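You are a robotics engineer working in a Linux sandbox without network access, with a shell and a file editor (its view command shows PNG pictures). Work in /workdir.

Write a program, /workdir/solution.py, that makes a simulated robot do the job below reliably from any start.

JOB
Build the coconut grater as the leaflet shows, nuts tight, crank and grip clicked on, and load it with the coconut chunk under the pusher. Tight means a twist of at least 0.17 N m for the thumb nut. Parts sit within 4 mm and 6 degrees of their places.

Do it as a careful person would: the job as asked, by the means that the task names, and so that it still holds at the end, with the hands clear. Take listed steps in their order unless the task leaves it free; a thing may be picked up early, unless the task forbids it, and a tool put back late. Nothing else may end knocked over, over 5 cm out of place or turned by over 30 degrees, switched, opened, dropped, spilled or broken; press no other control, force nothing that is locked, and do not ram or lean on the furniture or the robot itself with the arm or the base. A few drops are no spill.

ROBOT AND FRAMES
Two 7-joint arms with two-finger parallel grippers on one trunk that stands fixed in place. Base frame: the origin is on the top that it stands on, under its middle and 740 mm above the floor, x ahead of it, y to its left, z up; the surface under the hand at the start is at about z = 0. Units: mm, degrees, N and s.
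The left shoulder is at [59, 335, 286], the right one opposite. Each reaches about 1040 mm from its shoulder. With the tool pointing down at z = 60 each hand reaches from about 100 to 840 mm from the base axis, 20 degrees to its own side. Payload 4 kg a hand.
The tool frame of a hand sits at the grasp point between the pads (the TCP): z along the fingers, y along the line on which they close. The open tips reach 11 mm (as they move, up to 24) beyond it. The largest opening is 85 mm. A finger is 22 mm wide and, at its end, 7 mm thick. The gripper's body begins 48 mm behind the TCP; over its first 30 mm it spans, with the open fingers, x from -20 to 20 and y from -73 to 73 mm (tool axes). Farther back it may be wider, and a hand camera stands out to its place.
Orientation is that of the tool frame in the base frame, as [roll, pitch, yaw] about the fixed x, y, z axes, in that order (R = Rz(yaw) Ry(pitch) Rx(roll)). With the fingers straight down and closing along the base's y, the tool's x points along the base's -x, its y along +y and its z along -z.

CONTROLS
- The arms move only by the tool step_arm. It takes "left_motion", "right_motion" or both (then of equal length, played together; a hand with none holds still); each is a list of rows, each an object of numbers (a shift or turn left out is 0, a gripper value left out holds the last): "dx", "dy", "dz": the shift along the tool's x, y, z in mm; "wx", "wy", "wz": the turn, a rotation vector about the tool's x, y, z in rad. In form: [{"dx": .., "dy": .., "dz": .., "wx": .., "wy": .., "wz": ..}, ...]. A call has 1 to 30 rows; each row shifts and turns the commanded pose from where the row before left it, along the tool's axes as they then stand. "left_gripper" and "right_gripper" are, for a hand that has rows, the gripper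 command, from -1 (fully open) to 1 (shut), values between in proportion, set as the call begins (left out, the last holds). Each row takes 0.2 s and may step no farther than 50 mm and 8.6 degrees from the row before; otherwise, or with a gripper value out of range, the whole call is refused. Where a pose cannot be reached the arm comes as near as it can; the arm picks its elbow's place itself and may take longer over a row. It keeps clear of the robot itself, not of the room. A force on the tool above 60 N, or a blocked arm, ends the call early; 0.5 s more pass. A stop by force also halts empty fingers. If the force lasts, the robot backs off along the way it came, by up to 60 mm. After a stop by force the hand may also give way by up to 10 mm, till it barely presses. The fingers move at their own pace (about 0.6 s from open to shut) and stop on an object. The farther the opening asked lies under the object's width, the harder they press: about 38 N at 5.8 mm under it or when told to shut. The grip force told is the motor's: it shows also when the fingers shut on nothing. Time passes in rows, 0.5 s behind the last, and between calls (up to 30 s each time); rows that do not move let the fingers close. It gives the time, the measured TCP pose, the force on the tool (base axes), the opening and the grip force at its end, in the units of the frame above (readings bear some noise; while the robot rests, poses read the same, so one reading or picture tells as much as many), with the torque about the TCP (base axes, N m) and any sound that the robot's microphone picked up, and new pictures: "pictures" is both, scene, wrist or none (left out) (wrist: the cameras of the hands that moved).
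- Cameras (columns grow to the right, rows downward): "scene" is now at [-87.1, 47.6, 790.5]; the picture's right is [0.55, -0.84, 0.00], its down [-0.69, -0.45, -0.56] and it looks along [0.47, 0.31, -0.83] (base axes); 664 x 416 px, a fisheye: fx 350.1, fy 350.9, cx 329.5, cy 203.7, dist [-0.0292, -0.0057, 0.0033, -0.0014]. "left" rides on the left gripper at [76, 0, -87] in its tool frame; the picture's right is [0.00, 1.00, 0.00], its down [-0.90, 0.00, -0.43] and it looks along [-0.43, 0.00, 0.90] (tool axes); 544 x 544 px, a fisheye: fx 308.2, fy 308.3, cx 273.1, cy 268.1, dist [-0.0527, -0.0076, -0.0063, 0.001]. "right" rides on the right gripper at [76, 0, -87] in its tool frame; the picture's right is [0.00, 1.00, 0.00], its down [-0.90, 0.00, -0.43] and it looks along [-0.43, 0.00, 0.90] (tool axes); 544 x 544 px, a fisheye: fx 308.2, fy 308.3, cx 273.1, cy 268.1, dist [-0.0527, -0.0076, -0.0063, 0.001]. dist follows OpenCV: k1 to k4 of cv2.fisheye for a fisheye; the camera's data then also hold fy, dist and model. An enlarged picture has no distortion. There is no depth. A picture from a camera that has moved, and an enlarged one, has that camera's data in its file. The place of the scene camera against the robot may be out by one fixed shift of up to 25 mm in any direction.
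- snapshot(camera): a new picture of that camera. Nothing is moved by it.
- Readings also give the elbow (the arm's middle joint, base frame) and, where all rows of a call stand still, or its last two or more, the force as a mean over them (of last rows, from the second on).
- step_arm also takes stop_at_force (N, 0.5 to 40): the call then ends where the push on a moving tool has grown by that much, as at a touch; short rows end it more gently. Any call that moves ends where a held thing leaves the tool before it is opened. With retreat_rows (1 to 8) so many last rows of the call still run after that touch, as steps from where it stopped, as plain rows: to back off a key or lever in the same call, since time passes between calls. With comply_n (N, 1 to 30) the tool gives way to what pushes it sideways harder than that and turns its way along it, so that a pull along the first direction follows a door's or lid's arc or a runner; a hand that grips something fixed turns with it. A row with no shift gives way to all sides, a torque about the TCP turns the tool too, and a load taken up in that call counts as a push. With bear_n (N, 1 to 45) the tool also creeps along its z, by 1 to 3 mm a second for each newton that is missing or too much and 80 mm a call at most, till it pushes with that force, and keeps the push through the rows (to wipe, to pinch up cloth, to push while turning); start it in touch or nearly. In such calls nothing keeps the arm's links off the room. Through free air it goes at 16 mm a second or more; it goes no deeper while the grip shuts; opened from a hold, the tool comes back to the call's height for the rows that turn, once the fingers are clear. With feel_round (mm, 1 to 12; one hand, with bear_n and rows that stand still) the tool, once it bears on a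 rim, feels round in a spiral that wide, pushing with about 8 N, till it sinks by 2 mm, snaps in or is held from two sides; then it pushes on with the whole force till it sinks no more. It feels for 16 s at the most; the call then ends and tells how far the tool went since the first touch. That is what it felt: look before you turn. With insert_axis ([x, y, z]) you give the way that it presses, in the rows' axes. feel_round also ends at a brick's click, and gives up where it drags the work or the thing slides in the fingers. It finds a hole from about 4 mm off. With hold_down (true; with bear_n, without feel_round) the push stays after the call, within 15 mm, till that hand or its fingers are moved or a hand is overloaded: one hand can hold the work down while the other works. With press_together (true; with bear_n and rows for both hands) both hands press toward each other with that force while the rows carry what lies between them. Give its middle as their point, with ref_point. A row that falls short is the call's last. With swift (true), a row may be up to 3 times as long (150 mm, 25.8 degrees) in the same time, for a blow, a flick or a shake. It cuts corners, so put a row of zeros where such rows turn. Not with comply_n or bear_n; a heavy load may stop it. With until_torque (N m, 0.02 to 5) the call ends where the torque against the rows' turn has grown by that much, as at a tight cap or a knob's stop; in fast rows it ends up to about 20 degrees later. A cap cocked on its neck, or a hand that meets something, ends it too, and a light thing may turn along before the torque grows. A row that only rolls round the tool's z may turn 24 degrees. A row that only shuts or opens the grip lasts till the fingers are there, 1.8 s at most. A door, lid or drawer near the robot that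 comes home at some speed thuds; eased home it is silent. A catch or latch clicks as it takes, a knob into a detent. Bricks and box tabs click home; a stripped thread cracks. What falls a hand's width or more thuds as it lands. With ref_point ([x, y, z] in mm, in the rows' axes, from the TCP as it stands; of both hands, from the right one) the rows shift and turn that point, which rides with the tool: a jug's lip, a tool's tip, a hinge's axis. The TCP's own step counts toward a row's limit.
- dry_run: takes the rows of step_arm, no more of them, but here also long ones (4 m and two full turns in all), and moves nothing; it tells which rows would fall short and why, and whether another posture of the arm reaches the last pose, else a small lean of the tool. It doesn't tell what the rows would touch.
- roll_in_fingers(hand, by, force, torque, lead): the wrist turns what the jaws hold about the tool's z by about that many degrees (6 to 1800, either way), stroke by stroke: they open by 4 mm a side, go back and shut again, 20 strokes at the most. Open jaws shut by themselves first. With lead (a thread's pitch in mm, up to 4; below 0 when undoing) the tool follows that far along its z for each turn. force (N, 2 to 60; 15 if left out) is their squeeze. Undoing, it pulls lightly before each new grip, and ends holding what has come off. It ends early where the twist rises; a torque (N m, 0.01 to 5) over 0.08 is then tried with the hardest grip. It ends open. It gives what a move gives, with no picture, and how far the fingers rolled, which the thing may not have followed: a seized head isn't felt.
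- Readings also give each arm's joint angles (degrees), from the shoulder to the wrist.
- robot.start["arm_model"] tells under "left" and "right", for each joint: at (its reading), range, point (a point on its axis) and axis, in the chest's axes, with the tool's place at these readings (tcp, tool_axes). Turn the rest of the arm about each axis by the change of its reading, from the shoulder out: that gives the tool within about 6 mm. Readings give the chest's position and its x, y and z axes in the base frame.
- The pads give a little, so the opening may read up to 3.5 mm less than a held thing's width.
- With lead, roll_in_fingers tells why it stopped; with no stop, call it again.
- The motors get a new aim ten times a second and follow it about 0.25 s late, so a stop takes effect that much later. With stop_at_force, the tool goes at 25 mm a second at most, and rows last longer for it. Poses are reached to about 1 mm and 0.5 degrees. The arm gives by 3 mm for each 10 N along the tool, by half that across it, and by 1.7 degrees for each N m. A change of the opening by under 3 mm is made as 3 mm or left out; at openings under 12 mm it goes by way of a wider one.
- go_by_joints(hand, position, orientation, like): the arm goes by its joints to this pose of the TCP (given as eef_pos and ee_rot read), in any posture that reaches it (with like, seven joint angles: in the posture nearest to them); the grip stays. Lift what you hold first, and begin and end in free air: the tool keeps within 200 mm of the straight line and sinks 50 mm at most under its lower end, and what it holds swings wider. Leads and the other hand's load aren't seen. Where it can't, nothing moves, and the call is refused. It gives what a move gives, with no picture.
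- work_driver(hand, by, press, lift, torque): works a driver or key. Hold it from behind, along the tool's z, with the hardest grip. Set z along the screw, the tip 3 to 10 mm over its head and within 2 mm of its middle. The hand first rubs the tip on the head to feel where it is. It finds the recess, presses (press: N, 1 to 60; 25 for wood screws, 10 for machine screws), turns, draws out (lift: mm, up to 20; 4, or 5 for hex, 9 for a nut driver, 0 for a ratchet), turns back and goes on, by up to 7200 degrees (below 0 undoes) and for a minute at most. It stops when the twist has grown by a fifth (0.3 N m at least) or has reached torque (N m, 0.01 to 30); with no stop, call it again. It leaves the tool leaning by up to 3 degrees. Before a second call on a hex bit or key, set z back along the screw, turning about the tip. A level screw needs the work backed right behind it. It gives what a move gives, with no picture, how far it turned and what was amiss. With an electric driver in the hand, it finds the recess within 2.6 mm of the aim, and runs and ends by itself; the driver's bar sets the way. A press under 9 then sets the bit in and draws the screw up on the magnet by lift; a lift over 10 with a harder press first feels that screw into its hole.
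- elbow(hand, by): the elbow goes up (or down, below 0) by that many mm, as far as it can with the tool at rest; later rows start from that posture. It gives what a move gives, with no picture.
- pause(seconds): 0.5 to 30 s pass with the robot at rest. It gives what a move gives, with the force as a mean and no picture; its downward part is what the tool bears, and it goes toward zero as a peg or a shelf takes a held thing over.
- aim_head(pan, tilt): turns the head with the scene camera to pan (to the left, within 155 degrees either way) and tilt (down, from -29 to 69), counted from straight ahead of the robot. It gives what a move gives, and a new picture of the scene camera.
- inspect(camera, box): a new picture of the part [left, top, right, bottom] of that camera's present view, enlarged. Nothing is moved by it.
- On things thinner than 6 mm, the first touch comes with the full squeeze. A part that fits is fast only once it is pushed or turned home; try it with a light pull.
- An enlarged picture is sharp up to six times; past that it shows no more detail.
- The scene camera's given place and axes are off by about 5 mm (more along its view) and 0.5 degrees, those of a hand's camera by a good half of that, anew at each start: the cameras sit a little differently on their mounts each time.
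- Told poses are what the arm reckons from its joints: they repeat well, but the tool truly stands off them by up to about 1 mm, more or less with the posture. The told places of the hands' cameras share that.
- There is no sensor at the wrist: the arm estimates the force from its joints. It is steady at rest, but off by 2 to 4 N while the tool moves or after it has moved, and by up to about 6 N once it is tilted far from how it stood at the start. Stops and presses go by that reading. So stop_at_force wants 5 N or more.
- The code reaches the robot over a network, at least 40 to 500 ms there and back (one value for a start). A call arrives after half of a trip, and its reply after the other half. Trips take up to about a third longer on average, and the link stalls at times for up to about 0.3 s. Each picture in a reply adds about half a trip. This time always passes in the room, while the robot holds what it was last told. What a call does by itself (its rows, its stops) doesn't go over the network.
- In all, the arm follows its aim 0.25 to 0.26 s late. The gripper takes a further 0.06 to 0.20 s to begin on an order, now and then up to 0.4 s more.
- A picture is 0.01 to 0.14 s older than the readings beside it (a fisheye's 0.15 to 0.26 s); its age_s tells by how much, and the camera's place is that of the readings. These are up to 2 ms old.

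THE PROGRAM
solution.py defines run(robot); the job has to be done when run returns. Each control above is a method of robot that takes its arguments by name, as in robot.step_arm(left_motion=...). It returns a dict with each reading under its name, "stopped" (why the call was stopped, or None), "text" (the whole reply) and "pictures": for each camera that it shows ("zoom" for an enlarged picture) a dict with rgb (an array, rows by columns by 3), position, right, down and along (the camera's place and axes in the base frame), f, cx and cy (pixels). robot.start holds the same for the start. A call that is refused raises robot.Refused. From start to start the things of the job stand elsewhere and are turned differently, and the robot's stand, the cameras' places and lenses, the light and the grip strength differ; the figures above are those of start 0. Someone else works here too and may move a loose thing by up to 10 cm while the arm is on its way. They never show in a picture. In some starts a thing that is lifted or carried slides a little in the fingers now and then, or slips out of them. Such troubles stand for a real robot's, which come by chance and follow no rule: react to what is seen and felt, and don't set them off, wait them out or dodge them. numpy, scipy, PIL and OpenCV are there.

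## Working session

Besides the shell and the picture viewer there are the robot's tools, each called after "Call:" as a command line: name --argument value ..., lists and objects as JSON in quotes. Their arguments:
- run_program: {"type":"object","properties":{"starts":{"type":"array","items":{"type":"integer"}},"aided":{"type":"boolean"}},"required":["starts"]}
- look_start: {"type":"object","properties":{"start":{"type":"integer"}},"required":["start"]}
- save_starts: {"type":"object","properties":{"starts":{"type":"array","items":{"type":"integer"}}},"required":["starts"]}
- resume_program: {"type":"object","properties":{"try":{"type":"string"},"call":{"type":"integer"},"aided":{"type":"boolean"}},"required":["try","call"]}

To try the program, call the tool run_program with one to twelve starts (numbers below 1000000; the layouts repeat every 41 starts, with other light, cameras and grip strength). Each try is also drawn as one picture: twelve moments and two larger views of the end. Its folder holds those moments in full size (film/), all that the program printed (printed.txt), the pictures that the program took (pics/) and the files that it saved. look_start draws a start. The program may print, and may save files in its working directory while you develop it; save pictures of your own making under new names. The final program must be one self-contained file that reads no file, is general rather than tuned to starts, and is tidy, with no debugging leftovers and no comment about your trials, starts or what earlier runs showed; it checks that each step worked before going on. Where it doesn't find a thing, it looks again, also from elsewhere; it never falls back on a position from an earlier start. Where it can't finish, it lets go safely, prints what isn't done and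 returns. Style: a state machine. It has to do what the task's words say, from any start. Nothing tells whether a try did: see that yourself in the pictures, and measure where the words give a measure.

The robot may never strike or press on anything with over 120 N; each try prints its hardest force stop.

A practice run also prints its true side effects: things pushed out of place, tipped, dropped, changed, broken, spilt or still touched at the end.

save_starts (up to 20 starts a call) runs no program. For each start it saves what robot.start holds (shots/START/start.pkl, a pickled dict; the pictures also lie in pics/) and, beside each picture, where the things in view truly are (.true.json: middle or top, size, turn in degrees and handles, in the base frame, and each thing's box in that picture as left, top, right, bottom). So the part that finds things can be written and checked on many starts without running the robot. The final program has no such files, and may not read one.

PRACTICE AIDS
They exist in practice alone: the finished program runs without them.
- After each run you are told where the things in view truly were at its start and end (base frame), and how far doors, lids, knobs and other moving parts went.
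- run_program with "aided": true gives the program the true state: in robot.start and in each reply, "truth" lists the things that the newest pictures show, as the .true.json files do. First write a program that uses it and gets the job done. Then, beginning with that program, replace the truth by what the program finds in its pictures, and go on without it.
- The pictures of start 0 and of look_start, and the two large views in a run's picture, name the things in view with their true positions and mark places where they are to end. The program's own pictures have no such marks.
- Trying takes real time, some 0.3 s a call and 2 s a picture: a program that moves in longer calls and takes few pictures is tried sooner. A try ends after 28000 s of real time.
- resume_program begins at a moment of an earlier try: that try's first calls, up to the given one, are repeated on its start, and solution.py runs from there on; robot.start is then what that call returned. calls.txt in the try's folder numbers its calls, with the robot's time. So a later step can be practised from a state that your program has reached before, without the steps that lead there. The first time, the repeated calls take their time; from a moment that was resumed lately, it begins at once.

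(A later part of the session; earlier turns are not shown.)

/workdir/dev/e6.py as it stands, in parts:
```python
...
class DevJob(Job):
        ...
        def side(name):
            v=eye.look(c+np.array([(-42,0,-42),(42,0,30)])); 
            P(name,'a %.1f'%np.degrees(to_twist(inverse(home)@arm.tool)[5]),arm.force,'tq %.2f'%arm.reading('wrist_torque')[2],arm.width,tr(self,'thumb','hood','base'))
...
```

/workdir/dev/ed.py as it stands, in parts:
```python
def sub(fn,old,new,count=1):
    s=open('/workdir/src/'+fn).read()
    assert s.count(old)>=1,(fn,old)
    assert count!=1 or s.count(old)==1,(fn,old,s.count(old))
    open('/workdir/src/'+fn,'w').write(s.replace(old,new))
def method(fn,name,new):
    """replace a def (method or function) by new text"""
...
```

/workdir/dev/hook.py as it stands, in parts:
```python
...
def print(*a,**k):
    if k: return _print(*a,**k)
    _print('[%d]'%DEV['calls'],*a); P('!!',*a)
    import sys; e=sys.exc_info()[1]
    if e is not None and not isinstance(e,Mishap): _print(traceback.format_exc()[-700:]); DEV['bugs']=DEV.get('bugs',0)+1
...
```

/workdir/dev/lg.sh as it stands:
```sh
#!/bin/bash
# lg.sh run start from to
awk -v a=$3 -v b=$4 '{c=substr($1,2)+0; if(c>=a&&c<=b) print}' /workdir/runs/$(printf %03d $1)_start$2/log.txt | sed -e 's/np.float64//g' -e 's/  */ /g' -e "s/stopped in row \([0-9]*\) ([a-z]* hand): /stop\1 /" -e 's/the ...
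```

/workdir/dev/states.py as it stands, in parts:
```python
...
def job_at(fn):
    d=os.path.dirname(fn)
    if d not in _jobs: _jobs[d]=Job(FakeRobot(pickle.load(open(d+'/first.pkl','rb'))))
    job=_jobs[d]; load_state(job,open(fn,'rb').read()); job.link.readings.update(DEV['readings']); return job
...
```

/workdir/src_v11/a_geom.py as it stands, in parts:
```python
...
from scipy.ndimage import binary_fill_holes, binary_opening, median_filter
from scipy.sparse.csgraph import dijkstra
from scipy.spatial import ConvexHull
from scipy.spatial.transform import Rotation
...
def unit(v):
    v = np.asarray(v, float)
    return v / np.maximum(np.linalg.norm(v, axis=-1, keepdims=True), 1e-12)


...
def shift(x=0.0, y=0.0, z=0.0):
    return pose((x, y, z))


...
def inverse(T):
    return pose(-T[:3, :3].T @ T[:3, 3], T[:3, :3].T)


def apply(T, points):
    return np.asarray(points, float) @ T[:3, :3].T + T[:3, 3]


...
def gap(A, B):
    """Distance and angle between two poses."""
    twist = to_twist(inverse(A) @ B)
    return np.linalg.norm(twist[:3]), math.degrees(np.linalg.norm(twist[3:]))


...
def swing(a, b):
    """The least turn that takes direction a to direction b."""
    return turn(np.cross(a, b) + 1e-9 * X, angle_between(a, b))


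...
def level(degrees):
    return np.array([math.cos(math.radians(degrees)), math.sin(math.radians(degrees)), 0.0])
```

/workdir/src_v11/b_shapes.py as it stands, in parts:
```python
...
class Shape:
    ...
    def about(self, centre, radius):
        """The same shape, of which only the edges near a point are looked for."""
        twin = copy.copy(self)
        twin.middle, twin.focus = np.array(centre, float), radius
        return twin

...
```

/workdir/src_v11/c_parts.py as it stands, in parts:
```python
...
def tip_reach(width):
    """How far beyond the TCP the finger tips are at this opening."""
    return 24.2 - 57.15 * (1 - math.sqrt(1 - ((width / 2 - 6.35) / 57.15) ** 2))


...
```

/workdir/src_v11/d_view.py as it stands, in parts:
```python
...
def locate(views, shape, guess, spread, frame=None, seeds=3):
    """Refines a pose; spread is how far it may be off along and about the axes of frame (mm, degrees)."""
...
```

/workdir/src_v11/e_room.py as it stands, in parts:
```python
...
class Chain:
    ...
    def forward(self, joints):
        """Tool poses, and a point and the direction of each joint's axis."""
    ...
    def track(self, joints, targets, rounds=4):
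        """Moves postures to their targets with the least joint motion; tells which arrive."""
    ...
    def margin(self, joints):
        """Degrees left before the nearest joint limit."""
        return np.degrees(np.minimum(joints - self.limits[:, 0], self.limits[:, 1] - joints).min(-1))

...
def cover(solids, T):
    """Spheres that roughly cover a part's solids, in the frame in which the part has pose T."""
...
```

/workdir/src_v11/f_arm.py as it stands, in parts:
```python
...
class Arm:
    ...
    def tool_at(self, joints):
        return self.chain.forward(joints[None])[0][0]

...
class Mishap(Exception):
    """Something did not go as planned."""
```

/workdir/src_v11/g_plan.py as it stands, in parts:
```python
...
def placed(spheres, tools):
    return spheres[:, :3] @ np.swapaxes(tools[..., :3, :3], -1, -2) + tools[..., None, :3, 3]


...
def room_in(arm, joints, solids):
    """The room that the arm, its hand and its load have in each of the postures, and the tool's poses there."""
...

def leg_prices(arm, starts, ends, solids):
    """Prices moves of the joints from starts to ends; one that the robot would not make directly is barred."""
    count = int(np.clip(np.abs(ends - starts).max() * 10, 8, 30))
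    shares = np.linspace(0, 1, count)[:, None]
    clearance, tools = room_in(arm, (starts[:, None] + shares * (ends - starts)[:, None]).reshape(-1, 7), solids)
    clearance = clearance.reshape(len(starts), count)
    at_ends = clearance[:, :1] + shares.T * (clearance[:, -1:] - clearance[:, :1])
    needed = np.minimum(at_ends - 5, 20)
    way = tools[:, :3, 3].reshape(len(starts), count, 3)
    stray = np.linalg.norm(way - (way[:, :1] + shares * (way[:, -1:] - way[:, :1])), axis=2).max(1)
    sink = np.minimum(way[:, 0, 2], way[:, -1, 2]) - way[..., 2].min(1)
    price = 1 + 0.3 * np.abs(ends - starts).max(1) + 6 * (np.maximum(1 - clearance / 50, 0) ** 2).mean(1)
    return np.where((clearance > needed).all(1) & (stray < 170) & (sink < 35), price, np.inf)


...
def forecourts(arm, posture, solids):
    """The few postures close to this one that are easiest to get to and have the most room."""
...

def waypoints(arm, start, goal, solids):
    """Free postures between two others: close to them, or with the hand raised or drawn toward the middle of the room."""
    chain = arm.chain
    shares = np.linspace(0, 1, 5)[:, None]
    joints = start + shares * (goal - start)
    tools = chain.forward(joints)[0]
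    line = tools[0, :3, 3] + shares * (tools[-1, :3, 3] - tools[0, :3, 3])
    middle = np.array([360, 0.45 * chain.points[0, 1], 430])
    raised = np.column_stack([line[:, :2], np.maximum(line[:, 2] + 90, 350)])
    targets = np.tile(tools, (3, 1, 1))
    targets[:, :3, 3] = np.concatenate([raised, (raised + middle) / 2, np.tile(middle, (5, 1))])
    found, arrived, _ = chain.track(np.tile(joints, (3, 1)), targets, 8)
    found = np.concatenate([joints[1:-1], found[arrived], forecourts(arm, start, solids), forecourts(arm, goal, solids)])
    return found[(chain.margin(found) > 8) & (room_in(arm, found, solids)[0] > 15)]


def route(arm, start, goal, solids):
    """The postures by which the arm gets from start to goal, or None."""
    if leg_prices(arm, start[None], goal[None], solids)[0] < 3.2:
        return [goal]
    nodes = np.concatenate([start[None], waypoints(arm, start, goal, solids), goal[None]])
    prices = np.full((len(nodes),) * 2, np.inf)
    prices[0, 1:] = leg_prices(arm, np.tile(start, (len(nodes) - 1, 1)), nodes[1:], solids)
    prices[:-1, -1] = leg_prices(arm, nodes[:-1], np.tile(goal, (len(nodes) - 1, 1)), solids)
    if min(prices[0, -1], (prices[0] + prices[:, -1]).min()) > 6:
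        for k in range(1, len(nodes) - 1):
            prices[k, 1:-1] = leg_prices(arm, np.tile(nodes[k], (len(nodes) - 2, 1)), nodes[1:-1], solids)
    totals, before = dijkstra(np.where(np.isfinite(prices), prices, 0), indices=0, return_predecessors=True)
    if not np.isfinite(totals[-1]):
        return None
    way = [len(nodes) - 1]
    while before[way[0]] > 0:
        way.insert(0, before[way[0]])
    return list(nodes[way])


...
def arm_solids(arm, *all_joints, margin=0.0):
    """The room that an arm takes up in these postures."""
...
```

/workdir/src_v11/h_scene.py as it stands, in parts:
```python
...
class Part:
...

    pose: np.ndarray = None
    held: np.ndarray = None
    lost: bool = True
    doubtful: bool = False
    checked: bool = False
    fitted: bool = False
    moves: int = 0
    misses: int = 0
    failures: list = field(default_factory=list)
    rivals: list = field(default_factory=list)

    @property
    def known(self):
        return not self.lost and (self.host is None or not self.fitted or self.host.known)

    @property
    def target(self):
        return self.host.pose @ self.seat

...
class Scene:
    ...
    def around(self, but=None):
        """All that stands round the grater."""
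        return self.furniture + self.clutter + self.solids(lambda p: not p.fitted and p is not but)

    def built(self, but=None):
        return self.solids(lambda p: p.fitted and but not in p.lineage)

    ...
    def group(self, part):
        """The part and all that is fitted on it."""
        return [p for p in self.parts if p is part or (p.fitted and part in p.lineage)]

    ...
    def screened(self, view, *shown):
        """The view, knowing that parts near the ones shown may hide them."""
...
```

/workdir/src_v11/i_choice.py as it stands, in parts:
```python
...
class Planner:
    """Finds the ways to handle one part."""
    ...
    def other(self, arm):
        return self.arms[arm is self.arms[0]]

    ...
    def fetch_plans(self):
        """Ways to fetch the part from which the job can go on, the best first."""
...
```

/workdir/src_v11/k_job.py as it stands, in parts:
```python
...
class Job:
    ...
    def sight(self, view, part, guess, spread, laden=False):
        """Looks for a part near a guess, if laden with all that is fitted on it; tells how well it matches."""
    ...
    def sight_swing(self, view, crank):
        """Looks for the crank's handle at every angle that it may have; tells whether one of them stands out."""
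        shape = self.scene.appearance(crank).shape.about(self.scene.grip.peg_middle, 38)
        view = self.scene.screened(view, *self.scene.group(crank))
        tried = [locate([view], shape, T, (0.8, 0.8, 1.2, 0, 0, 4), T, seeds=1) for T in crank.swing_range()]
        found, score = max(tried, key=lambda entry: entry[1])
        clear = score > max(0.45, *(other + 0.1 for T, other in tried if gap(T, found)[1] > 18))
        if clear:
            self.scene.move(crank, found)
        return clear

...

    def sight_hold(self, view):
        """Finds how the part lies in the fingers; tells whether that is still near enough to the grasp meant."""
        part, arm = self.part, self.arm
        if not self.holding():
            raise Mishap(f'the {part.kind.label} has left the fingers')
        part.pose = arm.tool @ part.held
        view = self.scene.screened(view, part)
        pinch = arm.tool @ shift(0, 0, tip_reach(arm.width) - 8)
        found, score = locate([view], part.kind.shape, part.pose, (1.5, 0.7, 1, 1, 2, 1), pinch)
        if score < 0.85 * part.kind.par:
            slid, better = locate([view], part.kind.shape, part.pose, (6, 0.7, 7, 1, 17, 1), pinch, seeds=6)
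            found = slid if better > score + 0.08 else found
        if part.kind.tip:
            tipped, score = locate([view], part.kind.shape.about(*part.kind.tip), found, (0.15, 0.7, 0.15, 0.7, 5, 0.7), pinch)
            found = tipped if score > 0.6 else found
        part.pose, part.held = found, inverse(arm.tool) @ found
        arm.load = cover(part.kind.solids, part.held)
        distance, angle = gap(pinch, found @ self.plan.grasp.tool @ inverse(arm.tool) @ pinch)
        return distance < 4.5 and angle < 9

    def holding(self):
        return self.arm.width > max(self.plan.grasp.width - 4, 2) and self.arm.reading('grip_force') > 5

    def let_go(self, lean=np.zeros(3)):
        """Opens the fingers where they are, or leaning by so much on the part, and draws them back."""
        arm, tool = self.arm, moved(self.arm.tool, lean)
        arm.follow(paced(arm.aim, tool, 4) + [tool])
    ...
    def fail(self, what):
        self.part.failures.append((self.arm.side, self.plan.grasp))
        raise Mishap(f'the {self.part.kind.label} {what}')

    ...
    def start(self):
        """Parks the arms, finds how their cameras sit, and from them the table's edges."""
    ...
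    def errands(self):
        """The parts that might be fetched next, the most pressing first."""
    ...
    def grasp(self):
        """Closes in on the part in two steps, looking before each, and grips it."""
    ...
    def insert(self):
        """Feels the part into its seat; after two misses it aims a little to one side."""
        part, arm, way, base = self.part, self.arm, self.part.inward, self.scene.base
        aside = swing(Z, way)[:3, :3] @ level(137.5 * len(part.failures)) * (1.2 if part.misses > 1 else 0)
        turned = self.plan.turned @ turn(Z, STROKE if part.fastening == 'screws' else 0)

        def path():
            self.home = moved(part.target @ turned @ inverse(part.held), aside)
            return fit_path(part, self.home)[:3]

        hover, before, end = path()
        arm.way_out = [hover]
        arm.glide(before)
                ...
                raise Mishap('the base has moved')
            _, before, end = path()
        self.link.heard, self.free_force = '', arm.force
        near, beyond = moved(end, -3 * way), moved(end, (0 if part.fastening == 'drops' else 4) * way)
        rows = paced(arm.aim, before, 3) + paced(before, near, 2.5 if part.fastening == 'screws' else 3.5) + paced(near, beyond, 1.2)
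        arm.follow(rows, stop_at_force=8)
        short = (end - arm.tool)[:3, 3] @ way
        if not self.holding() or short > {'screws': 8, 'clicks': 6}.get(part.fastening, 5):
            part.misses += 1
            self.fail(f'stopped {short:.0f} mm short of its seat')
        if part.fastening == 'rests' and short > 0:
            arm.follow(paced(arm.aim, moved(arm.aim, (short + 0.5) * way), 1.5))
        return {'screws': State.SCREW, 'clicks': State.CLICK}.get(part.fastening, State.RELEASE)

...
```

```bash
cd /workdir && cat dev/t54.py; cat dev/t53.py; cat dev/t55.py; cat dev/t51.py; cat dev/t17.py; cat dev/layouts.py
```

```text
exec(open('/workdir/dev/states.py').read())
np.set_printoptions(precision=1,suppress=True,linewidth=200)
# in-hand estimates right after a fresh lift: change against the prior, in the tool frame
want=sys.argv[1]
for d in sorted(glob.glob('runs/04[89]_start*')):
    log=open(d+'/log.txt').read()
    for m in re.finditer(r'LIFT ([a-z ]+) \n\[(\d+) \d+s\] CARRY',log):
        if want not in m.group(1): continue
        c=int(m.group(2)); job=job_at(d+'/state_%04d_CARRY.pkl'%c); part,arm=job.part,job.arm
        if not job.holding(): continue
        view=zoom(d,c+1,arm); held=part.held
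        part.pose=arm.tool@held; v=job.scene.screened(view,part); pinch=arm.tool@shift(0,0,tip_reach(arm.width)-8)
        _,s0=locate([v],part.kind.shape,part.pose,(1.5,0.7,1,0.3,0.3,1),pinch)
        job.sight_hold(view)
        tip=np.array(part.kind.tip[0]) if part.kind.tip else part.kind.shape.middle
        a,b=apply(held,tip),apply(part.held,tip)
        print(d[5:],c,arm.side[0],'tip',a,'moved',b-a,'rot',Rotation.from_matrix(part.held[:3,:3]@held[:3,:3].T).as_rotvec(degrees=True),'pinned %.2f'%s0)
exec(open('/workdir/dev/states.py').read())
def carry_check(fn):
    job=job_at(fn); part,arm,grasp=job.part,job.arm,job.plan.grasp
    t=time.time()
    plans=Planner(job.scene,part,job.arms).carry_plans(arm,replace(grasp,tool=inverse(part.held),fitting=grasp.fitting))
    other=job.body.other(arm)
    solids=job.scene.around()+job.scene.built()+arm_solids(other,other.joints)
    print(fn,part.kind.label,len(plans),'plans %.1fs'%(time.time()-t))
    for p in plans[:4]:
        t=time.time(); w=route(arm,arm.joints,p.first,solids)
        print('   spot' if p.spot is not None else '   fit','%.1f'%p.price,None if w is None else len(w),'%.1fs'%(time.time()-t))
for fn in sys.argv[1:]:
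    if 'CARRY' in fn: carry_check(fn)
    else:
        job=job_at(fn); t=time.time()
        for part in job.errands():
            plans=Planner(job.scene,part,job.arms).fetch_plans(); print(fn,part.kind.label,len(plans),'%.1fs'%(time.time()-t))
            if plans: break
exec(open('/workdir/dev/states.py').read())
np.set_printoptions(precision=0,suppress=True,linewidth=200)
for d in sorted(glob.glob('runs/04[589]_start*'))+sorted(glob.glob('runs/05*_start*')):
    if len(sys.argv)>1 and not any(a in d for a in sys.argv[1:]): continue
    lines=open(d+'/log.txt').read().split('\n'); state=''
    for i,l in enumerate(lines):
        m=re.match(r'\[(\d+) \d+s\] ([A-Z_]+) ([a-z ]*?) ?(left|right|$)',l)
        if m: state,part=m.group(2),m.group(3)
        if 'held thing left' in l or 'has left the fingers' in l:
            c=int(l[1:].split()[0]); fs=[f for f in sorted(glob.glob(d+'/state_*.pkl')) if call_of(f)>=c]
            try:
                job=job_at(fs[0]); pos=job.arm.tool[:3,3]; name=part.split()[-1]; rest=None
                for f in fs[1:4]:
                    job=job_at(f)
                    ts=[t for t in job.link.readings.get('truth',[]) if t['name'].endswith(name) and 'top' not in t['name'] and 'mill' not in t['name']]
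                    if ts and 'SEARCH' not in f and call_of(f)>c+2: rest=min(ts,key=lambda t:np.linalg.norm(np.array(t['centre'])[:2]-pos[:2])); break
                print(d[5:].ljust(12),c,state.ljust(8),name.ljust(7),pos,'->',rest and (np.array(rest['centre']),rest['tilt'],'%.0f'%np.linalg.norm(np.array(rest['centre'])[:2]-pos[:2])))
            except Exception as e: print(d,c,state,part,'?',str(e)[:40])
# recovery matrix: t51.py LAYOUT SEED SAMPLES part indices...
exec(open('/workdir/dev/load.py').read()); exec(open('/workdir/dev/fake.py').read()); exec(open('/workdir/dev/layouts.py').read())
def nm(p): return p.kind.label.split()[-1]
s,seed,N=map(int,sys.argv[1:4]); rng=np.random.default_rng(seed)
link=Link(FakeRobot(pickle.load(open(f'shots/{s}/start.pkl','rb')))); arms=[Arm(link,'left'),Arm(link,'right')]
sc0,_,_=layout(s)
for p in sc0.parts: p.lost=False
for a in arms: link.readings[a.side+'_joint angles']=np.degrees(a.rest)
def solve(sc,part):
    out=[]
    def errands():
        yield sc.due
        yield from blockers(sc,sc.due,arms)
    for n in range(6):
        for p in errands():
            plans=Planner(sc,p,arms).fetch_plans()
            if plans: break
        else: return out+['!!(%.0f)'%Planner(sc,part,arms).fetch_price()]
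        f=plans[0]; p.held=inverse(f.grasp.tool); link.readings[f.arm.side+'_joint angles']=np.degrees(f.last)
        c=Planner(sc,p,arms).carry_plans(f.arm,f.grasp); p.held=None; link.readings[f.arm.side+'_joint angles']=np.degrees(f.arm.rest)
        if not c: return out+['??']
        if c[0].spot is None: return out+['%s%.0f'%(f.arm.side[0],f.price)]
        p.pose=c[0].spot; p.moves+=1
        if max(r[2,:3]@p.pose[2,:3] for r in p.kind.rests)<0.999 and c[0].price>40: return out+['tumble %s fall %.0f'%((-p.pose[2,:3]).round(2),p.corners()[:,2].min())]
        out.append('[%s%s%.0f>%d]'%('' if p is part else nm(p)+' ',f.arm.side[0],f.price,np.argmax([r[2,:3]@p.pose[2,:3] for r in p.kind.rests])))
    return out+['!!long']
for i in map(int,sys.argv[4:]):
    for k,rest in list(enumerate(sc0.parts[i].kind.rests))[int(os.environ.get("R0",0)):]:
        res=[]; t=time.time()
        for n in range(N):
            sc=sc0.ahead(sc0.parts[i]); part=sc.parts[i]; part.failures=[]
            while True:
                c=part.middle[:2]+rng.normal(0,50,2) if rng.random()<0.6 else sc.base.middle[:2]+rng.normal(0,100,2)
                if seed==0: c=np.array([rng.uniform(200,420),rng.uniform(-100,300)])
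                T=shift(*c,0)@turn(Z,rng.uniform(0,360))@rest
                sp=cover(part.kind.solids,T)
                if c[0]>20 and (sc.around(part)+sc.built()).clearance(sp[None,:,:3],sp[:,3])[0]>(0 if seed else 20): break
            part.pose=T; r=solve(sc,part); res.append(''.join(r)+(' @%.0f,%.0f'%tuple(c) if r[-1][0] in '!?' else ''))
        print('%-7s%d'%(nm(part),k),' | '.join(res),'%.0fs'%(time.time()-t),flush=True)
exec(open('/workdir/dev/load.py').read()); exec(open('/workdir/dev/fake.py').read()); exec(open('/workdir/dev/layouts.py').read())
def nm(p): return p.kind.label.split()[-1]
for s in map(int,sys.argv[1:]):
    link=Link(FakeRobot(pickle.load(open(f'shots/{s}/start.pkl','rb')))); arms=[Arm(link,'left'),Arm(link,'right')]
    sc,_,_=layout(s)
    for p in sc.parts: p.lost=False
    for a in arms: link.readings[a.side+'_joint angles']=np.degrees(a.rest)
    out=[]; t=time.time()
    b=better_base(sc,arms)
    if b is not None:
        out.append('BASE(%.0f,%.0f:%.0f>%.0f%s)'%(*gap(sc.base.pose,b),building_price(sc,arms,sc.base.pose),building_price(sc,arms,b),' blocked'*int(room_for(np.array([[sc.base.pose,b]]),cover(sc.base.kind.solids[:1],np.eye(4)),sc.around())[0]<2))); sc.move(sc.base,b)
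    def errands():
        due=sc.due
        for p in sc.parts:
            if not p.fitted and p is not due and not p.checked and cornered(sc,p,arms): yield p
        yield due
        yield from blockers(sc,due,arms)
    for n in range(24):
        if sc.due is None: break
        for p in errands():
            pl=Planner(sc,p,arms); plans=pl.fetch_plans()
            if plans: break
        else:
            p=sc.due; out.append('!!%s(%.0f,%s)'%(nm(p),Planner(sc,p,arms).fetch_price(),[round(Planner(sc,p,arms).fittings(a,p.kind.grasps).cheapest().min(),1) for a in arms])); p.pose=p.target; p.fitted=True; continue
        f=plans[0]; p.held=inverse(f.grasp.tool); link.readings[f.arm.side+'_joint angles']=np.degrees(f.last)
        c=Planner(sc,p,arms).carry_plans(f.arm,f.grasp); p.held=None; link.readings[f.arm.side+'_joint angles']=np.degrees(f.arm.rest)
        if not c: out.append('??'+nm(p)); p.pose=p.target; p.fitted=True; continue
        if c[0].spot is None: out.append('%s%.0f'%(f.arm.side[0],f.price)); p.pose=p.target; p.fitted=True
        else: out.append('[%s%s %s%.0f]'%(nm(p),'' if p is sc.due else '*',f.arm.side[0],f.price)); p.pose=c[0].spot; p.moves+=1; p.checked=False
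    print('%2d'%s,' '.join(out),'%.0fs'%(time.time()-t),flush=True)
# offline: scenes from the saved truth
exec(open('/workdir/dev/truth.py').read())
NAMES={'green grater base':[0],'white catch bowl':[1],'square post':[2],'lock pin':[3],'drum cradle':[4],'grater drum':[5],'feed hood':[6],'thumb nut':[7,8],'grater crank':[9],'crank grip':[10],'coconut chunk':[11],'wooden pusher':[12]}
def true_pose(kind,i,t):
    T=turn(Z,t['yaw']-(90 if i==10 else 0))@kind.rests[0]
    c=apply(T,kind.shape.middle); return shift(t['centre'][0]-c[0],t['centre'][1]-c[1],0)@T
def layout(s,things=None):
    sc=Scene(); things=things or start_truth(s); free={k:list(v) for k,v in NAMES.items()}; sc.clutter=Solids(); other=[]
    for t in things:
        if t['name'] in free:
            if free[t['name']]:
                i=free[t['name']].pop(0); sc.parts[i].pose=true_pose(sc.parts[i].kind,i,t)
        elif 'leaflet' not in t['name'] and 'card' not in t['name']: other.append(t)
    off={'brass top nut':(0,0),'rusty cone':(70,0),'scrap tin':(-120,-35)}
    t=next(t for t in other if t['name'] in off); nx,ny=np.array(t['centre'][:2])-off[t['name']]
    dev_room(sc,nx,ny); return sc,other,(nx,ny)
```

```bash
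cd /workdir && export OMP_NUM_THREADS=1 && cat > /tmp/ed1.py <<'EOF'
exec(open('/workdir/dev/ed.py').read())
sub('k_job.py',"clear = score > max(0.45, *(other + 0.1 for T, other in tried if gap(T, found)[1] > 18))",
"clear = score > max([0.45] + [other + 0.1 for T, other in tried if gap(T, found)[1] > 18])")
method('k_job.py','sight_hold','''
    def sight_hold(self, view):
        """Finds how the part lies in the fingers; tells whether that is still near enough to the grasp meant.

        A tip that would swing along the line of sight is taken to be where it was gripped, until it misses its hole.
        """
        part, arm = self.part, self.arm
        if not self.holding():
            raise Mishap(f'the {part.kind.label} has left the fingers')
        part.pose = arm.tool @ part.held
        view = self.scene.screened(view, part)
        pinch, shape, tip = arm.tool @ shift(0, 0, tip_reach(arm.width) - 8), part.kind.shape, part.kind.tip
        end = apply(part.pose, tip[0] if tip else shape.middle)
        blind = bool(tip) and abs(unit(np.cross(pinch[:3, 1], end - pinch[:3, 3])) @ unit(end - view.eye)) > 0.91
        found, score = locate([view], shape, part.pose, (1.5, 0.7, 1, 1, 0.2 if blind else 2, 1), pinch)
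        if score < 0.85 * part.kind.par:
            slid, better = locate([view], shape, part.pose, (6, 0.7, 7, 1, 17, 1), pinch, seeds=6)
            found = slid if better > score + 0.08 else found
        if tip:
            tipped, score = locate([view], shape.about(*tip), found, (0.15, 0.7, 0.15, 0.7, 0.2 if blind else 5, 0.7), pinch)
            found = tipped if score > 0.6 else found
        part.pose, part.held = found, inverse(arm.tool) @ found
        arm.load = cover(part.kind.solids, part.held)
        distance, angle = gap(pinch, found @ self.plan.grasp.tool @ inverse(arm.tool) @ pinch)
        return distance < 4.5 and angle < 9 and not (blind and part.misses)
''')
sub('k_job.py','''        """Feels the part into its seat; after two misses it aims a little to one side."""
        part, arm, way, base = self.part, self.arm, self.part.inward, self.scene.base
        aside = swing(Z, way)[:3, :3] @ level(137.5 * len(part.failures)) * (1.2 if part.misses > 1 else 0)
''','''        """Feels the part into its seat; after two misses it aims a little aside, first along the line of sight."""
        part, arm, way, base = self.part, self.arm, self.part.inward, self.scene.base
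        across = unit(np.cross(way, part.target[:3, 3] - (arm.tool @ arm.camera)[:3, 3]))
        along = np.cross(across, way)
        aside = 1.4 * np.array([0 * way, 0 * way, along, -along, across, -across])[part.tries % 6]
''')
sub('k_job.py','''            part.misses += 1
            self.fail(f'stopped''','''            part.misses, part.tries = part.misses + 1, part.tries + 1
            self.fail(f'stopped''')
sub('h_scene.py','''    misses: int = 0
''','''    misses: int = 0
    tries: int = 0
''')
EOF
python3 /tmp/ed1.py; python3 dev/t54.py pin; python3 dev/t55.py
```

```text
048_start1 159 r tip [-58.4  -0.8  34.6] moved [-1.3  1.3  0.6] rot [-0.8  0.2 -0.8] pinned 0.89
048_start12 207 r tip [-58.6  -0.5  34.6] moved [-0.6  0.6  0.5] rot [ 0.4 -0.   0.4] pinned 0.94
048_start16 130 l tip [-60.2  -0.3  17. ] moved [-0.6  0.1  0.6] rot [-0.1 -0.  -0.2] pinned 0.99
048_start16 180 r tip [-58.8   0.   35.4] moved [ 0.1 -0.7  0.5] rot [0.2 0.5 0.3] pinned 0.91
048_start17 144 r tip [-59.3   0.2  35.2] moved [-0.5 -0.6  0.8] rot [-0.8  0.1 -0.4] pinned 0.81
048_start18 191 r tip [-60.4   0.5  17.1] moved [-0.7  0.6  0.4] rot [ 0.2  0.7 -0.1] pinned 0.97
048_start19 146 l tip [-58.6  -0.9  34.1] moved [-0.7  1.5  0.5] rot [ 0.2  0.4 -0.2] pinned 0.85
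048_start2 141 r tip [-58.1  -0.4  34.5] moved [-0.5  0.4 -0.1] rot [-0.6 -0.1 -0.2] pinned 0.96
048_start4 139 l tip [-60.1   0.4  16.4] moved [-0.4 -0.1  1.5] rot [-0.3  0.6 -0.1] pinned 1.00
048_start6 194 r tip [-52.8   0.4  51.6] moved [-0.9 -0.4  0.1] rot [-0.4  0.1 -0.3] pinned 0.85
048_start7 135 l tip [-61.4  -1.1  17.6] moved [-0.5  1.   0.3] rot [-1.   0.6 -0.9] pinned 0.94
048_start7 195 r tip [-60.1   0.1  16.7] moved [-0.5  0.2  0.8] rot [-0.1  0.5  0.3] pinned 0.99
048_start8 154 l tip [-59.3   0.6  17.8] moved [ 0.3 -0.8  0.3] rot [0.  0.8 0.3] pinned 0.98
048_start8 191 r tip [-58.9  -0.5  34.6] moved [-0.3  0.5  0.3] rot [-0.3  0.4 -0.5] pinned 0.96
049_start0 156 r tip [-60.3   0.4  17.8] moved [0.3 0.3 0.5] rot [-0.3  0.6 -0.5] pinned 0.96
049_start16 129 l tip [-60.7   0.7  16.7] moved [-0.1 -1.1  0.5] rot [ 0.   1.1 -0. ] pinned 0.88
049_start18 192 r tip [-60.8   0.5  17.2] moved [-0.1 -0.3  0. ] rot [ 0.2 -0.1  0.2] pinned 0.94
049_start19 147 l tip [-58.9  -0.2  36. ] moved [-0.7  0.7  0.4] rot [-0.3  0.3 -0.4] pinned 0.97
049_start19 183 l tip [-52.4   0.2  51.2] moved [-0.8 -0.7  0. ] rot [ 0.7 -0.2  0.4] pinned 0.71
049_start2 139 r tip [-58.6   0.3  34.6] moved [-1.2  0.3  0. ] rot [-0.6 -0.  -0.2] pinned 0.96
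049_start20 144 r tip [-58.4  -0.7  35.1] moved [-0.7  0.9  0.2] rot [-0.4 -0.1  0.1] pinned 0.99
049_start21 162 r tip [-59.1  -0.7  35.4] moved [-0.7  0.9  0.6] rot [-0.7  0.4 -0.7] pinned 0.96
049_start23 139 r tip [-53.   -1.1  50.8] moved [-0.7  1.7  0.6] rot [-0.4 -0.1 -0.3] pinned 0.82
049_start24 142 r tip [-42.6  -0.1  64.6] moved [-0.5 -0.1  0.2] rot [-0.2  0.3  0.1] pinned 0.94
049_start25 155 l tip [53.4  0.3 -2.9] moved [-1.1 -0.1 -1. ] rot [-0.2  1.3  0.4] pinned 0.96
049_start25 175 l tip [60.7 -0.6 17.1] moved [-0.1  1.   0.2] rot [-0.5  0.   1. ] pinned 0.89
049_start25 194 l tip [61.4  0.  16.8] moved [-0.7  0.4  0.1] rot [0.  0.  0.7] pinned 0.92
049_start25 213 l tip [60.9  0.8 16.6] moved [-0.4 -0.6  0.5] rot [-0.1  0.1  0.1] pinned 0.94
049_start25 244 l tip [60.4 -0.9 17.9] moved [-0.   0.9 -0.3] rot [-0.2  0.   0.4] pinned 0.92
049_start25 263 l tip [60.1 -0.6 18. ] moved [-0.1  0.4 -0.5] rot [-0.3  0.   0.9] pinned 0.90
049_start25 282 l tip [59.4  0.5 18. ] moved [ 0.1 -0.   0.1] rot [-0.3  0.1  0.5] pinned 0.87
049_start25 313 l tip [59.9 -0.1 17.4] moved [ 0.5  0.7 -0.1] rot [-0.4  0.   1.2] pinned 0.89
049_start25 344 l tip [60.4  0.8 16.8] moved [ 0.5 -0.5  0.4] rot [-0.2  0.   0.4] pinned 0.87
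049_start25 375 l tip [60.8  0.5 16.9] moved [0.4 0.3 0.4] rot [-0.1  0.1  1.1] pinned 0.90
049_start26 157 r tip [-58.4  -0.1  34.7] moved [-0.8  0.6  0.7] rot [0.6 0.2 0.3] pinned 0.79
049_start9 183 r tip [-58.7  -0.6  34.3] moved [-0.9  0.4 -0.1] rot [ 0.6 -0.5  0.6] pinned 0.87
045_start10  127 LIFT     pin     [398.  22.  64.] -> (array([410.,  60.,   9.]), 0, '39')
045_start10  800 ALIGN    grip    [465. 154. 174.] -> None
045_start11  384 CARRY    nut     [298.  54. 300.] -> (array([334., -34.,  11.]), 72, '95')
045_start13  260 LIFT     nut     [476. 196. 186.] -> (array([489., 210.,  12.]), 90, '20')
045_start14  178 LIFT     pin     [194.  18. 206.] -> (array([113., -81.,   9.]), 0, '128')
045_start16  151 LIFT     bowl    [458. 447. 168.] -> (array([452., 459.,  21.]), 0, '14')
045_start22  623 CARRY    grip    [344.   4. 316.] -> (array([565.,  89.,  11.]), 87, '237')
045_start5   495 LIFT     crank   [306.  47. 185.] -> (array([349.,  -9.,  11.]), 88, '71')
045_start5   512 LIFT     crank   [384. -12.  60.] -> (array([351.,  -9.,  11.]), 88, '33')
045_start5   604 CARRY    grip    [218.  90. 246.] -> (array([230.,  86.,  23.]), 180, '13')
045_start6   211 CARRY    pin     [302.   4. 138.] -> (array([269., -79.,   9.]), 90, '89')
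045_start6   720 CARRY    grip    [370. -14. 181.] -> (array([229., -90.,  11.]), 87, '160')
048_start16  406 LIFT     nut     [225.  57. 192.] -> None
048_start18  171 CARRY    post    [503. 208. 209.] -> (array([513., 144.,  14.]), 90, '65')
048_start6   536 LIFT     crank   [453. -37. 200.] -> (array([350.,   5.,  11.]), 88, '111')
049_start16  557 INSERT   grip    [417.  92.  97.] -> (array([391., 128.,  20.]), 123, '45')
049_start18  241 LIFT     drum    [509.  64. 116.] -> (array([505.,  74.,  46.]), 0, '10')
049_start18  619 CARRY    grip    [ 361. -107.  392.] -> (array([ 353., -156.,   11.]), 87, '50')
049_start20  167 LIFT     cradle  [174. 207.  66.] -> (array([171., 232.,  35.]), 0, '25')
049_start20  212 CARRY    drum    [ 333. -110.  216.] -> (array([  85., -166.,   25.]), 90, '254')
049_start20  262 LIFT     drum    [ 117. -191.  210.] -> (array([ 143., -192.,   25.]), 90, '26')
049_start21  239 CARRY    hood    [265. 182. 261.] -> (array([229., 194.,  39.]), 0, '38')
049_start23  389 LIFT     nut     [322. 137. 151.] -> (array([305., 126.,  11.]), 72, '21')
049_start23  405 LIFT     nut     [291. 118. 127.] -> (array([291., 112.,  12.]), 90, '6')
049_start26  141 LIFT     pin     [457. -51.  60.] -> (array([457., -82.,   9.]), 0, '31')
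049_start26  208 CARRY    drum    [152.  62. 216.] -> (array([   1., -263.,   25.]), 90, '358')
```

```bash
cd /workdir && head -c 1500 runs/049_start26/calls.txt; echo; sed -n 195,212p runs/049_start26/calls.txt | cut -c1-250; dev/lg.sh 049 26 200 232 200
```

```text
1 5.0 s go_by_joints
2 9.9 s go_by_joints
3 14.3 s go_by_joints
4 18.8 s go_by_joints
5 18.9 s inspect
6 19.1 s inspect
7 19.6 s inspect
8 19.9 s inspect
9 20.4 s snapshot
10 20.6 s snapshot
11 23.4 s go_by_joints
12 26.0 s go_by_joints
13 26.1 s snapshot
14 26.4 s inspect
15 36.1 s inspect
16 41.8 s inspect
17 46.5 s inspect
18 50.3 s inspect
19 54.0 s inspect
20 55.1 s inspect
21 56.2 s inspect
22 57.0 s inspect
23 59.9 s go_by_joints
24 62.3 s go_by_joints
25 64.5 s go_by_joints
26 64.6 s snapshot
27 65.0 s inspect
28 84.7 s inspect
29 91.4 s inspect
30 94.6 s go_by_joints
31 94.8 s snapshot
32 95.1 s inspect
33 98.9 s inspect
34 100.5 s inspect
35 103.4 s inspect
36 104.9 s inspect
37 111.6 s go_by_joints
38 115.4 s go_by_joints
39 115.5 s snapshot
40 115.8 s inspect
41 121.4 s go_by_joints
42 121.5 s snapshot
43 121.8 s inspect
44 131.1 s inspect
45 132.5 s inspect
46 136.0 s go_by_joints
47 136.1 s snapshot
48 136.4 s inspect
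49 148.5 s inspect
50 156.1 s inspect
51 157.7 s inspect
52 161.1 s go_by_joints
53 163.2 s go_by_joints
54 166.0 s go_by_joints
55 166.1 s snapshot
56 166.4 s inspect
57 179.8 s inspect
58 189.0 s inspect
59 192.8 s inspect
60 196.1 s inspect
61 202.4 s go_by_joints
62 205.4 s go_by_joints
63 205.5 s snapshot
64 205.9 s inspect
65 221.9 s inspect
66 230.3 s inspect
67 233.9 s inspect
68 237.0 s inspect
69 241.3 s go_by_joints
70 243.3 s go_by_joints
71 243.4 s inspect
72 245.9 s go_by_joints
73 246.0 s inspect
74 251.3 s go_by_joints
75 251.4 s in
195 452.6 s step_arm
196 454.4 s step_arm
197 454.6 s inspect
198 458.1 s go_by_joints
199 459.7 s step_arm
200 459.8 s inspect
201 461.9 s step_arm
202 462.0 s inspect
203 464.8 s step_arm
204 466.2 s step_arm
205 468.1 s step_arm
206 470.1 s step_arm
207 470.2 s inspect
208 473.6 s go_by_joints
209 475.2 s step_arm
210 477.3 s go_by_joints
211 477.5 s snapshot
212 477.8 s inspectdev/lg.sh: line 3: printf: 049: invalid octal number
awk: fatal: cannot open file `/workdir/runs/004_start26/log.txt' for reading: No such file or directory
```

```bash
cd /workdir && dev/lg.sh 49 26 203 232 200; cat dev/lg.sh; ls runs/049_start26 | head -20; python3 - <<'EOF'
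import glob,re
for d in sorted(glob.glob('/workdir/runs/0[0-3]*_start*')):
    try: t=open(d+'/printed.txt').read()
    except: continue
    n=len(re.findall(r'go (left|right)',t))
    if n: print(d,n)
EOF
```

```text
[203 465s] step right 10 {'t_force': 10} [94.7, 55.0, 93.5] F [-0.7, -0.9, -0.5] w 32.5 0.1 
[204 466s] step right 3 {'gripper': 1.0} [94.8, 55.1, 94.0] F [0.6, -1.0, 2.6] w 12.1 33.5 
[204 466s] LIFT grater drum 
[206 470s] CARRY grater drum 
[207 470s] locate drum 0.86 d[-0.3 0.5 0.4] r[-0.1 0.2 0.1] err[-0.3 0.5 0.2] y96.0 t0 #88
[208 474s] go right dq 46 off 32.7 [ 43. 40. -24. 84. -15. 85. 93.] [152.0, 61.6, 215.5] ['heard: thud', 'stopped (right hand): the held thing left the tool; the commanded pose is now the measured']
[208 474s] !! carry: the right arm was stopped on its way
[208 474s] RECOVER grater drum 
[209 475s] CHOOSE 
[209 475s] SEARCH 
[212 477s] blob [212. -98.] 8 none #89
[213 483s] go right dq 79 off 4.5 [ 44. 3. -17. 95. -9. 78. 32.] [187.8, -1.3, 354.7] []
[223 510s] blob [ 211. -311.] 1427 drum 0.41 err[164.2 -19.6 -0. ] y63.0 t90 #90
[224 510s] blob [ -3. -267.] 175 drum 0.85 err[-1.1 -0.5 -0. ] y63.0 t90 #91
[225 510s] blob [ 330. -272.] 106 none #92
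[225 510s] CHOOSE 
[225 510s] STUDY 
[227 523s] go right dq 66 off 6.9 [ 32. -1. -6. 120. -9. 78. 12.] [171.4, -180.4, 263.5] []
[228 527s] go right dq 66 off 7.2 [ 33. 3. -7. 126. -12. 73. -54.] [136.8, -185.0, 225.3] []
[229 531s] go right dq 66 off 4.2 [ 37. 7. -4. 133. -15. 68. -120.] [99.0, -197.9, 195.7] []
[230 531s] locate drum 0.90 d[-0.2 -1. -0. ] r[-0. 0. 0.2] err[-1.2 -1.3 -0.1] y63.0 t90 #93
[230 531s] merit 1.06
[230 531s] CHOOSE 
[230 531s] APPROACH grater drum 
[231 541s] go right dq 60 off 6.5 [ 25. -4. 4. 101. -7. 80. -61.] [330.1, -186.5, 363.1] []
[232 545s] !! approach: there is no way to the grater drum
[232 545s] RECOVER grater drum 
#!/bin/bash
# lg.sh run start from to
awk -v a=$3 -v b=$4 '{c=substr($1,2)+0; if(c>=a&&c<=b) print}' /workdir/runs/$(printf %03d $1)_start$2/log.txt | sed -e 's/np.float64//g' -e 's/  */ /g' -e "s/stopped in row \([0-9]*\) ([a-z]* hand): /stop\1 /" -e 's/the force on the tool changed by as much as was asked.*/force/' | cut -c1-${5:-170}
L001_group.jpg
L002_group.jpg
L038_base.jpg
L039_cradle.jpg
L040_cradle.jpg
L041_hood.jpg
L042_hood.jpg
L043_post.jpg
L044_post.jpg
L045_bowl.jpg
L046_bowl.jpg
L047_bowl.jpg
L048_bowl.jpg
L049_base.jpg
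L050_base.jpg
L051_base.jpg
L052_bowl.jpg
L053_post.jpg
L054_post.jpg
L055_post.jpg
/workdir/runs/007_start0 22
/workdir/runs/019_start0 1
/workdir/runs/023_start0 2
/workdir/runs/024_start0 8
/workdir/runs/025_start0 1
/workdir/runs/027_start0 1
/workdir/runs/037_start0 1
/workdir/runs/037_start13 2
/workdir/runs/037_start7 2
/workdir/runs/038_start1 2
/workdir/runs/038_start10 1
/workdir/runs/038_start12 1
/workdir/runs/038_start14 1
/workdir/runs/038_start21 1
/workdir/runs/038_start22 4
/workdir/runs/038_start25 3
/workdir/runs/038_start26 2
/workdir/runs/038_start27 3
/workdir/runs/038_start4 3
/workdir/runs/038_start9 1
```

```bash
cd /workdir && grep -h "go " runs/007_start0/printed.txt | head -30 | cut -c1-150; python3 - <<'EOF'
import glob,re
import numpy as np
rows=[]
for d in sorted(glob.glob('/workdir/runs/04[589]_start*')):
    calls={int(l.split()[0]):(float(l.split()[1]),l.split()[3]) for l in open(d+'/calls.txt') if l[0].isdigit()}
    for l in open(d+'/log.txt'):
        m=re.match(r'\[(\d+) \d+s\]\s+go (\w+) dq (\d+)',l)
        if m and 'stopped' not in l:
            c=int(m.group(1))
            if c-1 in calls and calls[c-1][1]=='go_by_joints': rows.append((int(m.group(3)),calls[c][0]-calls[c-1][0]))
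r=np.array(rows)
for lo in range(0,85,5):
    k=(r[:,0]>=lo)&(r[:,0]<lo+5)
    if k.any(): print(lo,k.sum(),np.percentile(r[k,1],[5,50]).round(1))
EOF
```

```text
[1 9s]   go left dq 156 t 8.8 off 0.8 [  1. -25.   0. 115.   0.  90.  -0.] 
[3 16s]   go right dq 132 t 7.6 off 0.6 [ -0. -25.   0. 115.  -0.  90.   1.] 
[5 20s]   go left dq 46 t 3.6 off 0.8 [  0.  21.   1. 113.  13.  47.  -9.] 
[12 38s]   go left dq 140 t 7.9 off 0.5 [   2.   30.    1.  100.  -11.   56. -143.] 
[20 50s]   go left dq 34 t 3.2 off 0.6 [  -3.   28.    1.   92.   -0.   60. -109.] 
[27 62s]   go left dq 28 t 2.1 off 0.6 [  27.   21.    1.  100.   -0.   58. -115.] 
[35 78s]   go left dq 115 t 7.1 off 0.4 [  0. -25.   0. 115.   0.  90.  -0.] 
[36 83s]   go right dq 78 t 4.2 off 1.7 [78. 39. -2. 85.  1. 57. 10.] 
[43 100s]   go right dq 116 t 6.7 off 0.7 [ 31.   5.   1.  79.  -0.  96. 126.] 
[44 103s]   go right dq 41 t 2.6 off 2.1 [ 60.  46.   2.  74.  -2.  60. 122.] 
[52 121s]   go right dq 124 t 7.5 off 0.4 [ -0. -25.  -0. 115.  -0.  90.   0.] 
[53 124s]   go left dq 42 t 2.8 off 1.2 [ 11.  17. -18. 128.  21.  49.  26.] 
[60 140s]   go left dq 98 t 5.8 off 2.4 [ 11.  13. -22. 111.  18.  46. 138.] 
[68 153s]   go left dq 41 t 3.8 off 1.1 [  6.  50. -21.  77. -26.  76. 124.] 
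[75 166s]   go left dq 37 t 2.7 off 0.4 [-14.  22. -26.  76. -29. 108. 119.] 
[76 174s]   go left dq 98 t 8.0 off 1.3 [58. 42. -1. 74. 34. 99. 21.] 
[84 186s]   go left dq 28 t 2.5 off 0.4 [ 42.  20.  -3.  88.  25. 104.  27.] 
[85 189s]   go left dq 44 t 3.0 off 0.9 [ 12.  19.   1. 125.  24.  61.  30.] 
[92 205s]   go left dq 109 t 6.6 off 2.1 [ 34.  13.  43. 100. -39.  80. -70.] 
[100 218s]   go left dq 45 t 3.3 off 0.4 [ 42.  14.   0.  83.   0.  84. -42.] 
[101 221s]   go left dq 37 t 2.6 off 0.6 [ 41.  26.  -1. 108.   0.  46. -42.] 
[108 232s]   go left dq 14 t 1.6 off 1.6 [ 31.   7.   2. 104.  -0.  69. -28.] 
0 11 [1.  1.3]
5 4 [1.4 1.6]
15 5 [2.  2.4]
20 11 [1.9 2. ]
25 14 [1.9 2.2]
30 16 [2.2 2.4]
35 7 [2.5 2.6]
40 35 [2.8 3. ]
45 5 [3.  3.1]
50 14 [3.4 3.5]
55 20 [3.6 3.7]
60 8 [3.7 4. ]
65 11 [4.  4.2]
70 6 [4.3 4.4]
75 11 [4.6 4.7]
```

```bash
cd /workdir && export OMP_NUM_THREADS=1 && cat > /tmp/ed2.py <<'EOF'
exec(open('/workdir/dev/ed.py').read())
sub('a_geom.py',"from scipy.sparse.csgraph import dijkstra\n","")
method('g_plan.py','leg_prices','''
def fall_risk(arm, tools):
    """A price for how far the load would fall from these poses of the tool, and how near the table's rear edge."""
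    if not len(arm.load):
        return np.zeros(len(tools))
    centres = placed(arm.load, tools)
    height, depth = (centres[..., 2] - arm.load[:, 3]).min(1), centres[..., 0].min(1)
    return (height / 200) ** 2 + (np.maximum(200 - depth, 0) / 100) ** 2


def least_prices(starts, ends):
    return 1 + 0.3 * np.abs(ends - starts).max(-1)


def leg_prices(arm, starts, ends, solids):
    """Prices moves of the joints from starts to ends; one that the robot would not make directly is barred."""
    lengths = np.abs(ends - starts).max(1)
    count = int(np.clip(lengths.max() * 10, 8, 30))
    shares = np.linspace(0, 1, count)[:, None]
    clearance, tools = room_in(arm, (starts[:, None] + shares * (ends - starts)[:, None]).reshape(-1, 7), solids)
    clearance = clearance.reshape(len(starts), count)
    at_ends = clearance[:, :1] + shares.T * (clearance[:, -1:] - clearance[:, :1])
    needed = np.minimum(at_ends - 5, 20)
    way = tools[:, :3, 3].reshape(len(starts), count, 3)
    stray = np.linalg.norm(way - (way[:, :1] + shares * (way[:, -1:] - way[:, :1])), axis=2).max(1)
    sink = np.minimum(way[:, 0, 2], way[:, -1, 2]) - way[..., 2].min(1)
    price = least_prices(starts, ends) + 6 * (np.maximum(1 - clearance / 50, 0) ** 2).mean(1) \\
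        + (lengths + 0.3) * fall_risk(arm, tools).reshape(-1, count).mean(1)
    return np.where((clearance > needed).all(1) & (stray < 170) & (sink < 35), price, np.inf)
''')
method('g_plan.py','waypoints','''
def usable(arm, joints, solids):
    return joints[(arm.chain.margin(joints) > 8) & (room_in(arm, joints, solids)[0] > 15)]


def waypoints(arm, start, goal, solids):
    """Postures between two others: close to them, or with the hand raised, lowered or drawn toward the middle of the room."""
    chain = arm.chain
    shares = np.linspace(0, 1, 5)[:, None]
    joints = start + shares * (goal - start)
    tools = chain.forward(joints)[0]
    line = tools[0, :3, 3] + shares * (tools[-1, :3, 3] - tools[0, :3, 3])
    middle = np.tile([360, 0.45 * chain.points[0, 1], 430], (5, 1))
    raised = np.column_stack([line[:, :2], np.maximum(line[:, 2] + 90, 350)])
    places = [raised, (raised + middle) / 2, middle]
    if len(arm.load):
        places += [line, line + 50 * Z] + [line * (1, 1, 0) + 190 * Z + 110 * level(way) for way in range(0, 360, 90)]
    targets = np.tile(tools, (len(places), 1, 1))
    targets[:, :3, 3] = np.concatenate(places)
    found, arrived, _ = chain.track(np.tile(joints, (len(places), 1)), targets, 8)
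    return np.concatenate([joints[1:-1], found[arrived], forecourts(arm, start, solids), forecourts(arm, goal, solids)])


def scattered(arm, start, goal, solids):
    """Postures strewn round two others, near and far."""
    spreads = np.radians(np.geomspace(8, 45, 300))[:, None] * np.random.default_rng(0).normal(size=(300, 7))
    return np.concatenate([usable(arm, posture + spreads, solids)[::2][:70] for posture in (start, goal)])


def cheapest_way(arm, nodes, solids):
    """The cheapest way over the postures from the first to the last, or None; legs are priced as they are needed."""
    last = len(nodes) - 1
    spent, before, done = np.full(len(nodes), np.inf), np.zeros(len(nodes), int), np.zeros(len(nodes), bool)
    ahead = least_prices(nodes, nodes[last])
    spent[0] = ahead[last] = 0
    for _ in range(40):
        hopes = np.where(done, np.inf, spent + ahead)
        k = hopes.argmin()
        if k == last or not np.isfinite(hopes[k]):
            break
        done[k] = True
        least = spent[k] + least_prices(nodes, nodes[k])
        live = np.flatnonzero(~done & (least < spent) & (least + ahead < spent[last]))
        if len(live):
            totals = spent[k] + leg_prices(arm, np.tile(nodes[k], (len(live), 1)), nodes[live], solids)
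            before[live[totals < spent[live]]] = k
            spent[live] = np.minimum(spent[live], totals)
    if not np.isfinite(spent[last]):
        return None
    way = [last]
    while way[0]:
        way.insert(0, before[way[0]])
    return nodes[way]
''')
method('g_plan.py','route','''
def route(arm, start, goal, solids):
    """The postures by which the arm gets from start to goal, or None."""
    if leg_prices(arm, start[None], goal[None], solids)[0] < 3.2:
        return [goal]
    nodes = usable(arm, waypoints(arm, start, goal, solids), solids)
    way = cheapest_way(arm, np.vstack([goal, nodes, start]), solids)
    if way is None:
        way = cheapest_way(arm, np.vstack([goal, nodes, scattered(arm, start, goal, solids), start]), solids)
    return None if way is None else [*way[-2:0:-1], goal]
''')
EOF
python3 /tmp/ed2.py; cat > dev/t57.py <<'EOF'
exec(open('/workdir/dev/states.py').read())
np.set_printoptions(precision=0,suppress=True,linewidth=200)
job=job_at(sys.argv[1])
for part in job.errands():
    plans=Planner(job.scene,part,job.arms).fetch_plans()
    if plans: break
print(part.kind.label,part.middle,len(plans))
for p in plans[:8]:
    arm=p.arm; other=job.body.other(arm); solids=job.scene.around()+job.scene.built()+arm_solids(other,other.rest)
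    t=time.time(); w=route(arm,arm.rest,p.first,solids)
    T=arm.tool_at(p.first)
    print(arm.side,'%.1f'%p.price,np.degrees(p.first),T[:3,3],(100*T[:3,2]),'room %.0f'%room_in(arm,p.first[None],solids)[0][0],None if w is None else len(w),'%.1fs'%(time.time()-t))
    for q in w or []: print('     ',np.degrees(q),arm.tool_at(q)[:3,3])
EOF
python3 dev/t57.py runs/049_start26/state_0230_CHOOSE.pkl
```

```text
grater drum [  -0. -264.   25.] 32
right 15.1 [138.  41.  -0. 114.   1.  72.  21.] [ -75. -203.  106.] [ 55. -48. -68.] room 51 None 2.0s
right 15.1 [138.  41.  -0. 114.   1.  72.  21.] [ -75. -203.  106.] [ 55. -48. -68.] room 51 None 2.0s
right 15.1 [135.  41. -20. 115.  12.  72. -11.] [ -85. -222.  109.] [ 63. -32. -71.] room 51 None 1.9s
right 15.1 [135.  41. -20. 115.  12.  72. -11.] [ -85. -222.  109.] [ 63. -32. -71.] room 51 None 2.2s
right 15.4 [146.  43. -20. 115.  15.  73. -31.] [ -94. -241.  106.] [ 71. -15. -68.] room 51 None 2.2s
right 15.4 [146.  43. -20. 115.  15.  73. -31.] [ -94. -241.  106.] [ 71. -15. -68.] room 51 None 1.9s
right 15.5 [124.  44. -20. 113.  10.  73.   8.] [ -75. -203.  106.] [ 55. -48. -68.] room 34 None 1.8s
right 15.5 [124.  44. -20. 113.  10.  73.   8.] [ -75. -203.  106.] [ 55. -48. -68.] room 34 None 1.8s
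```

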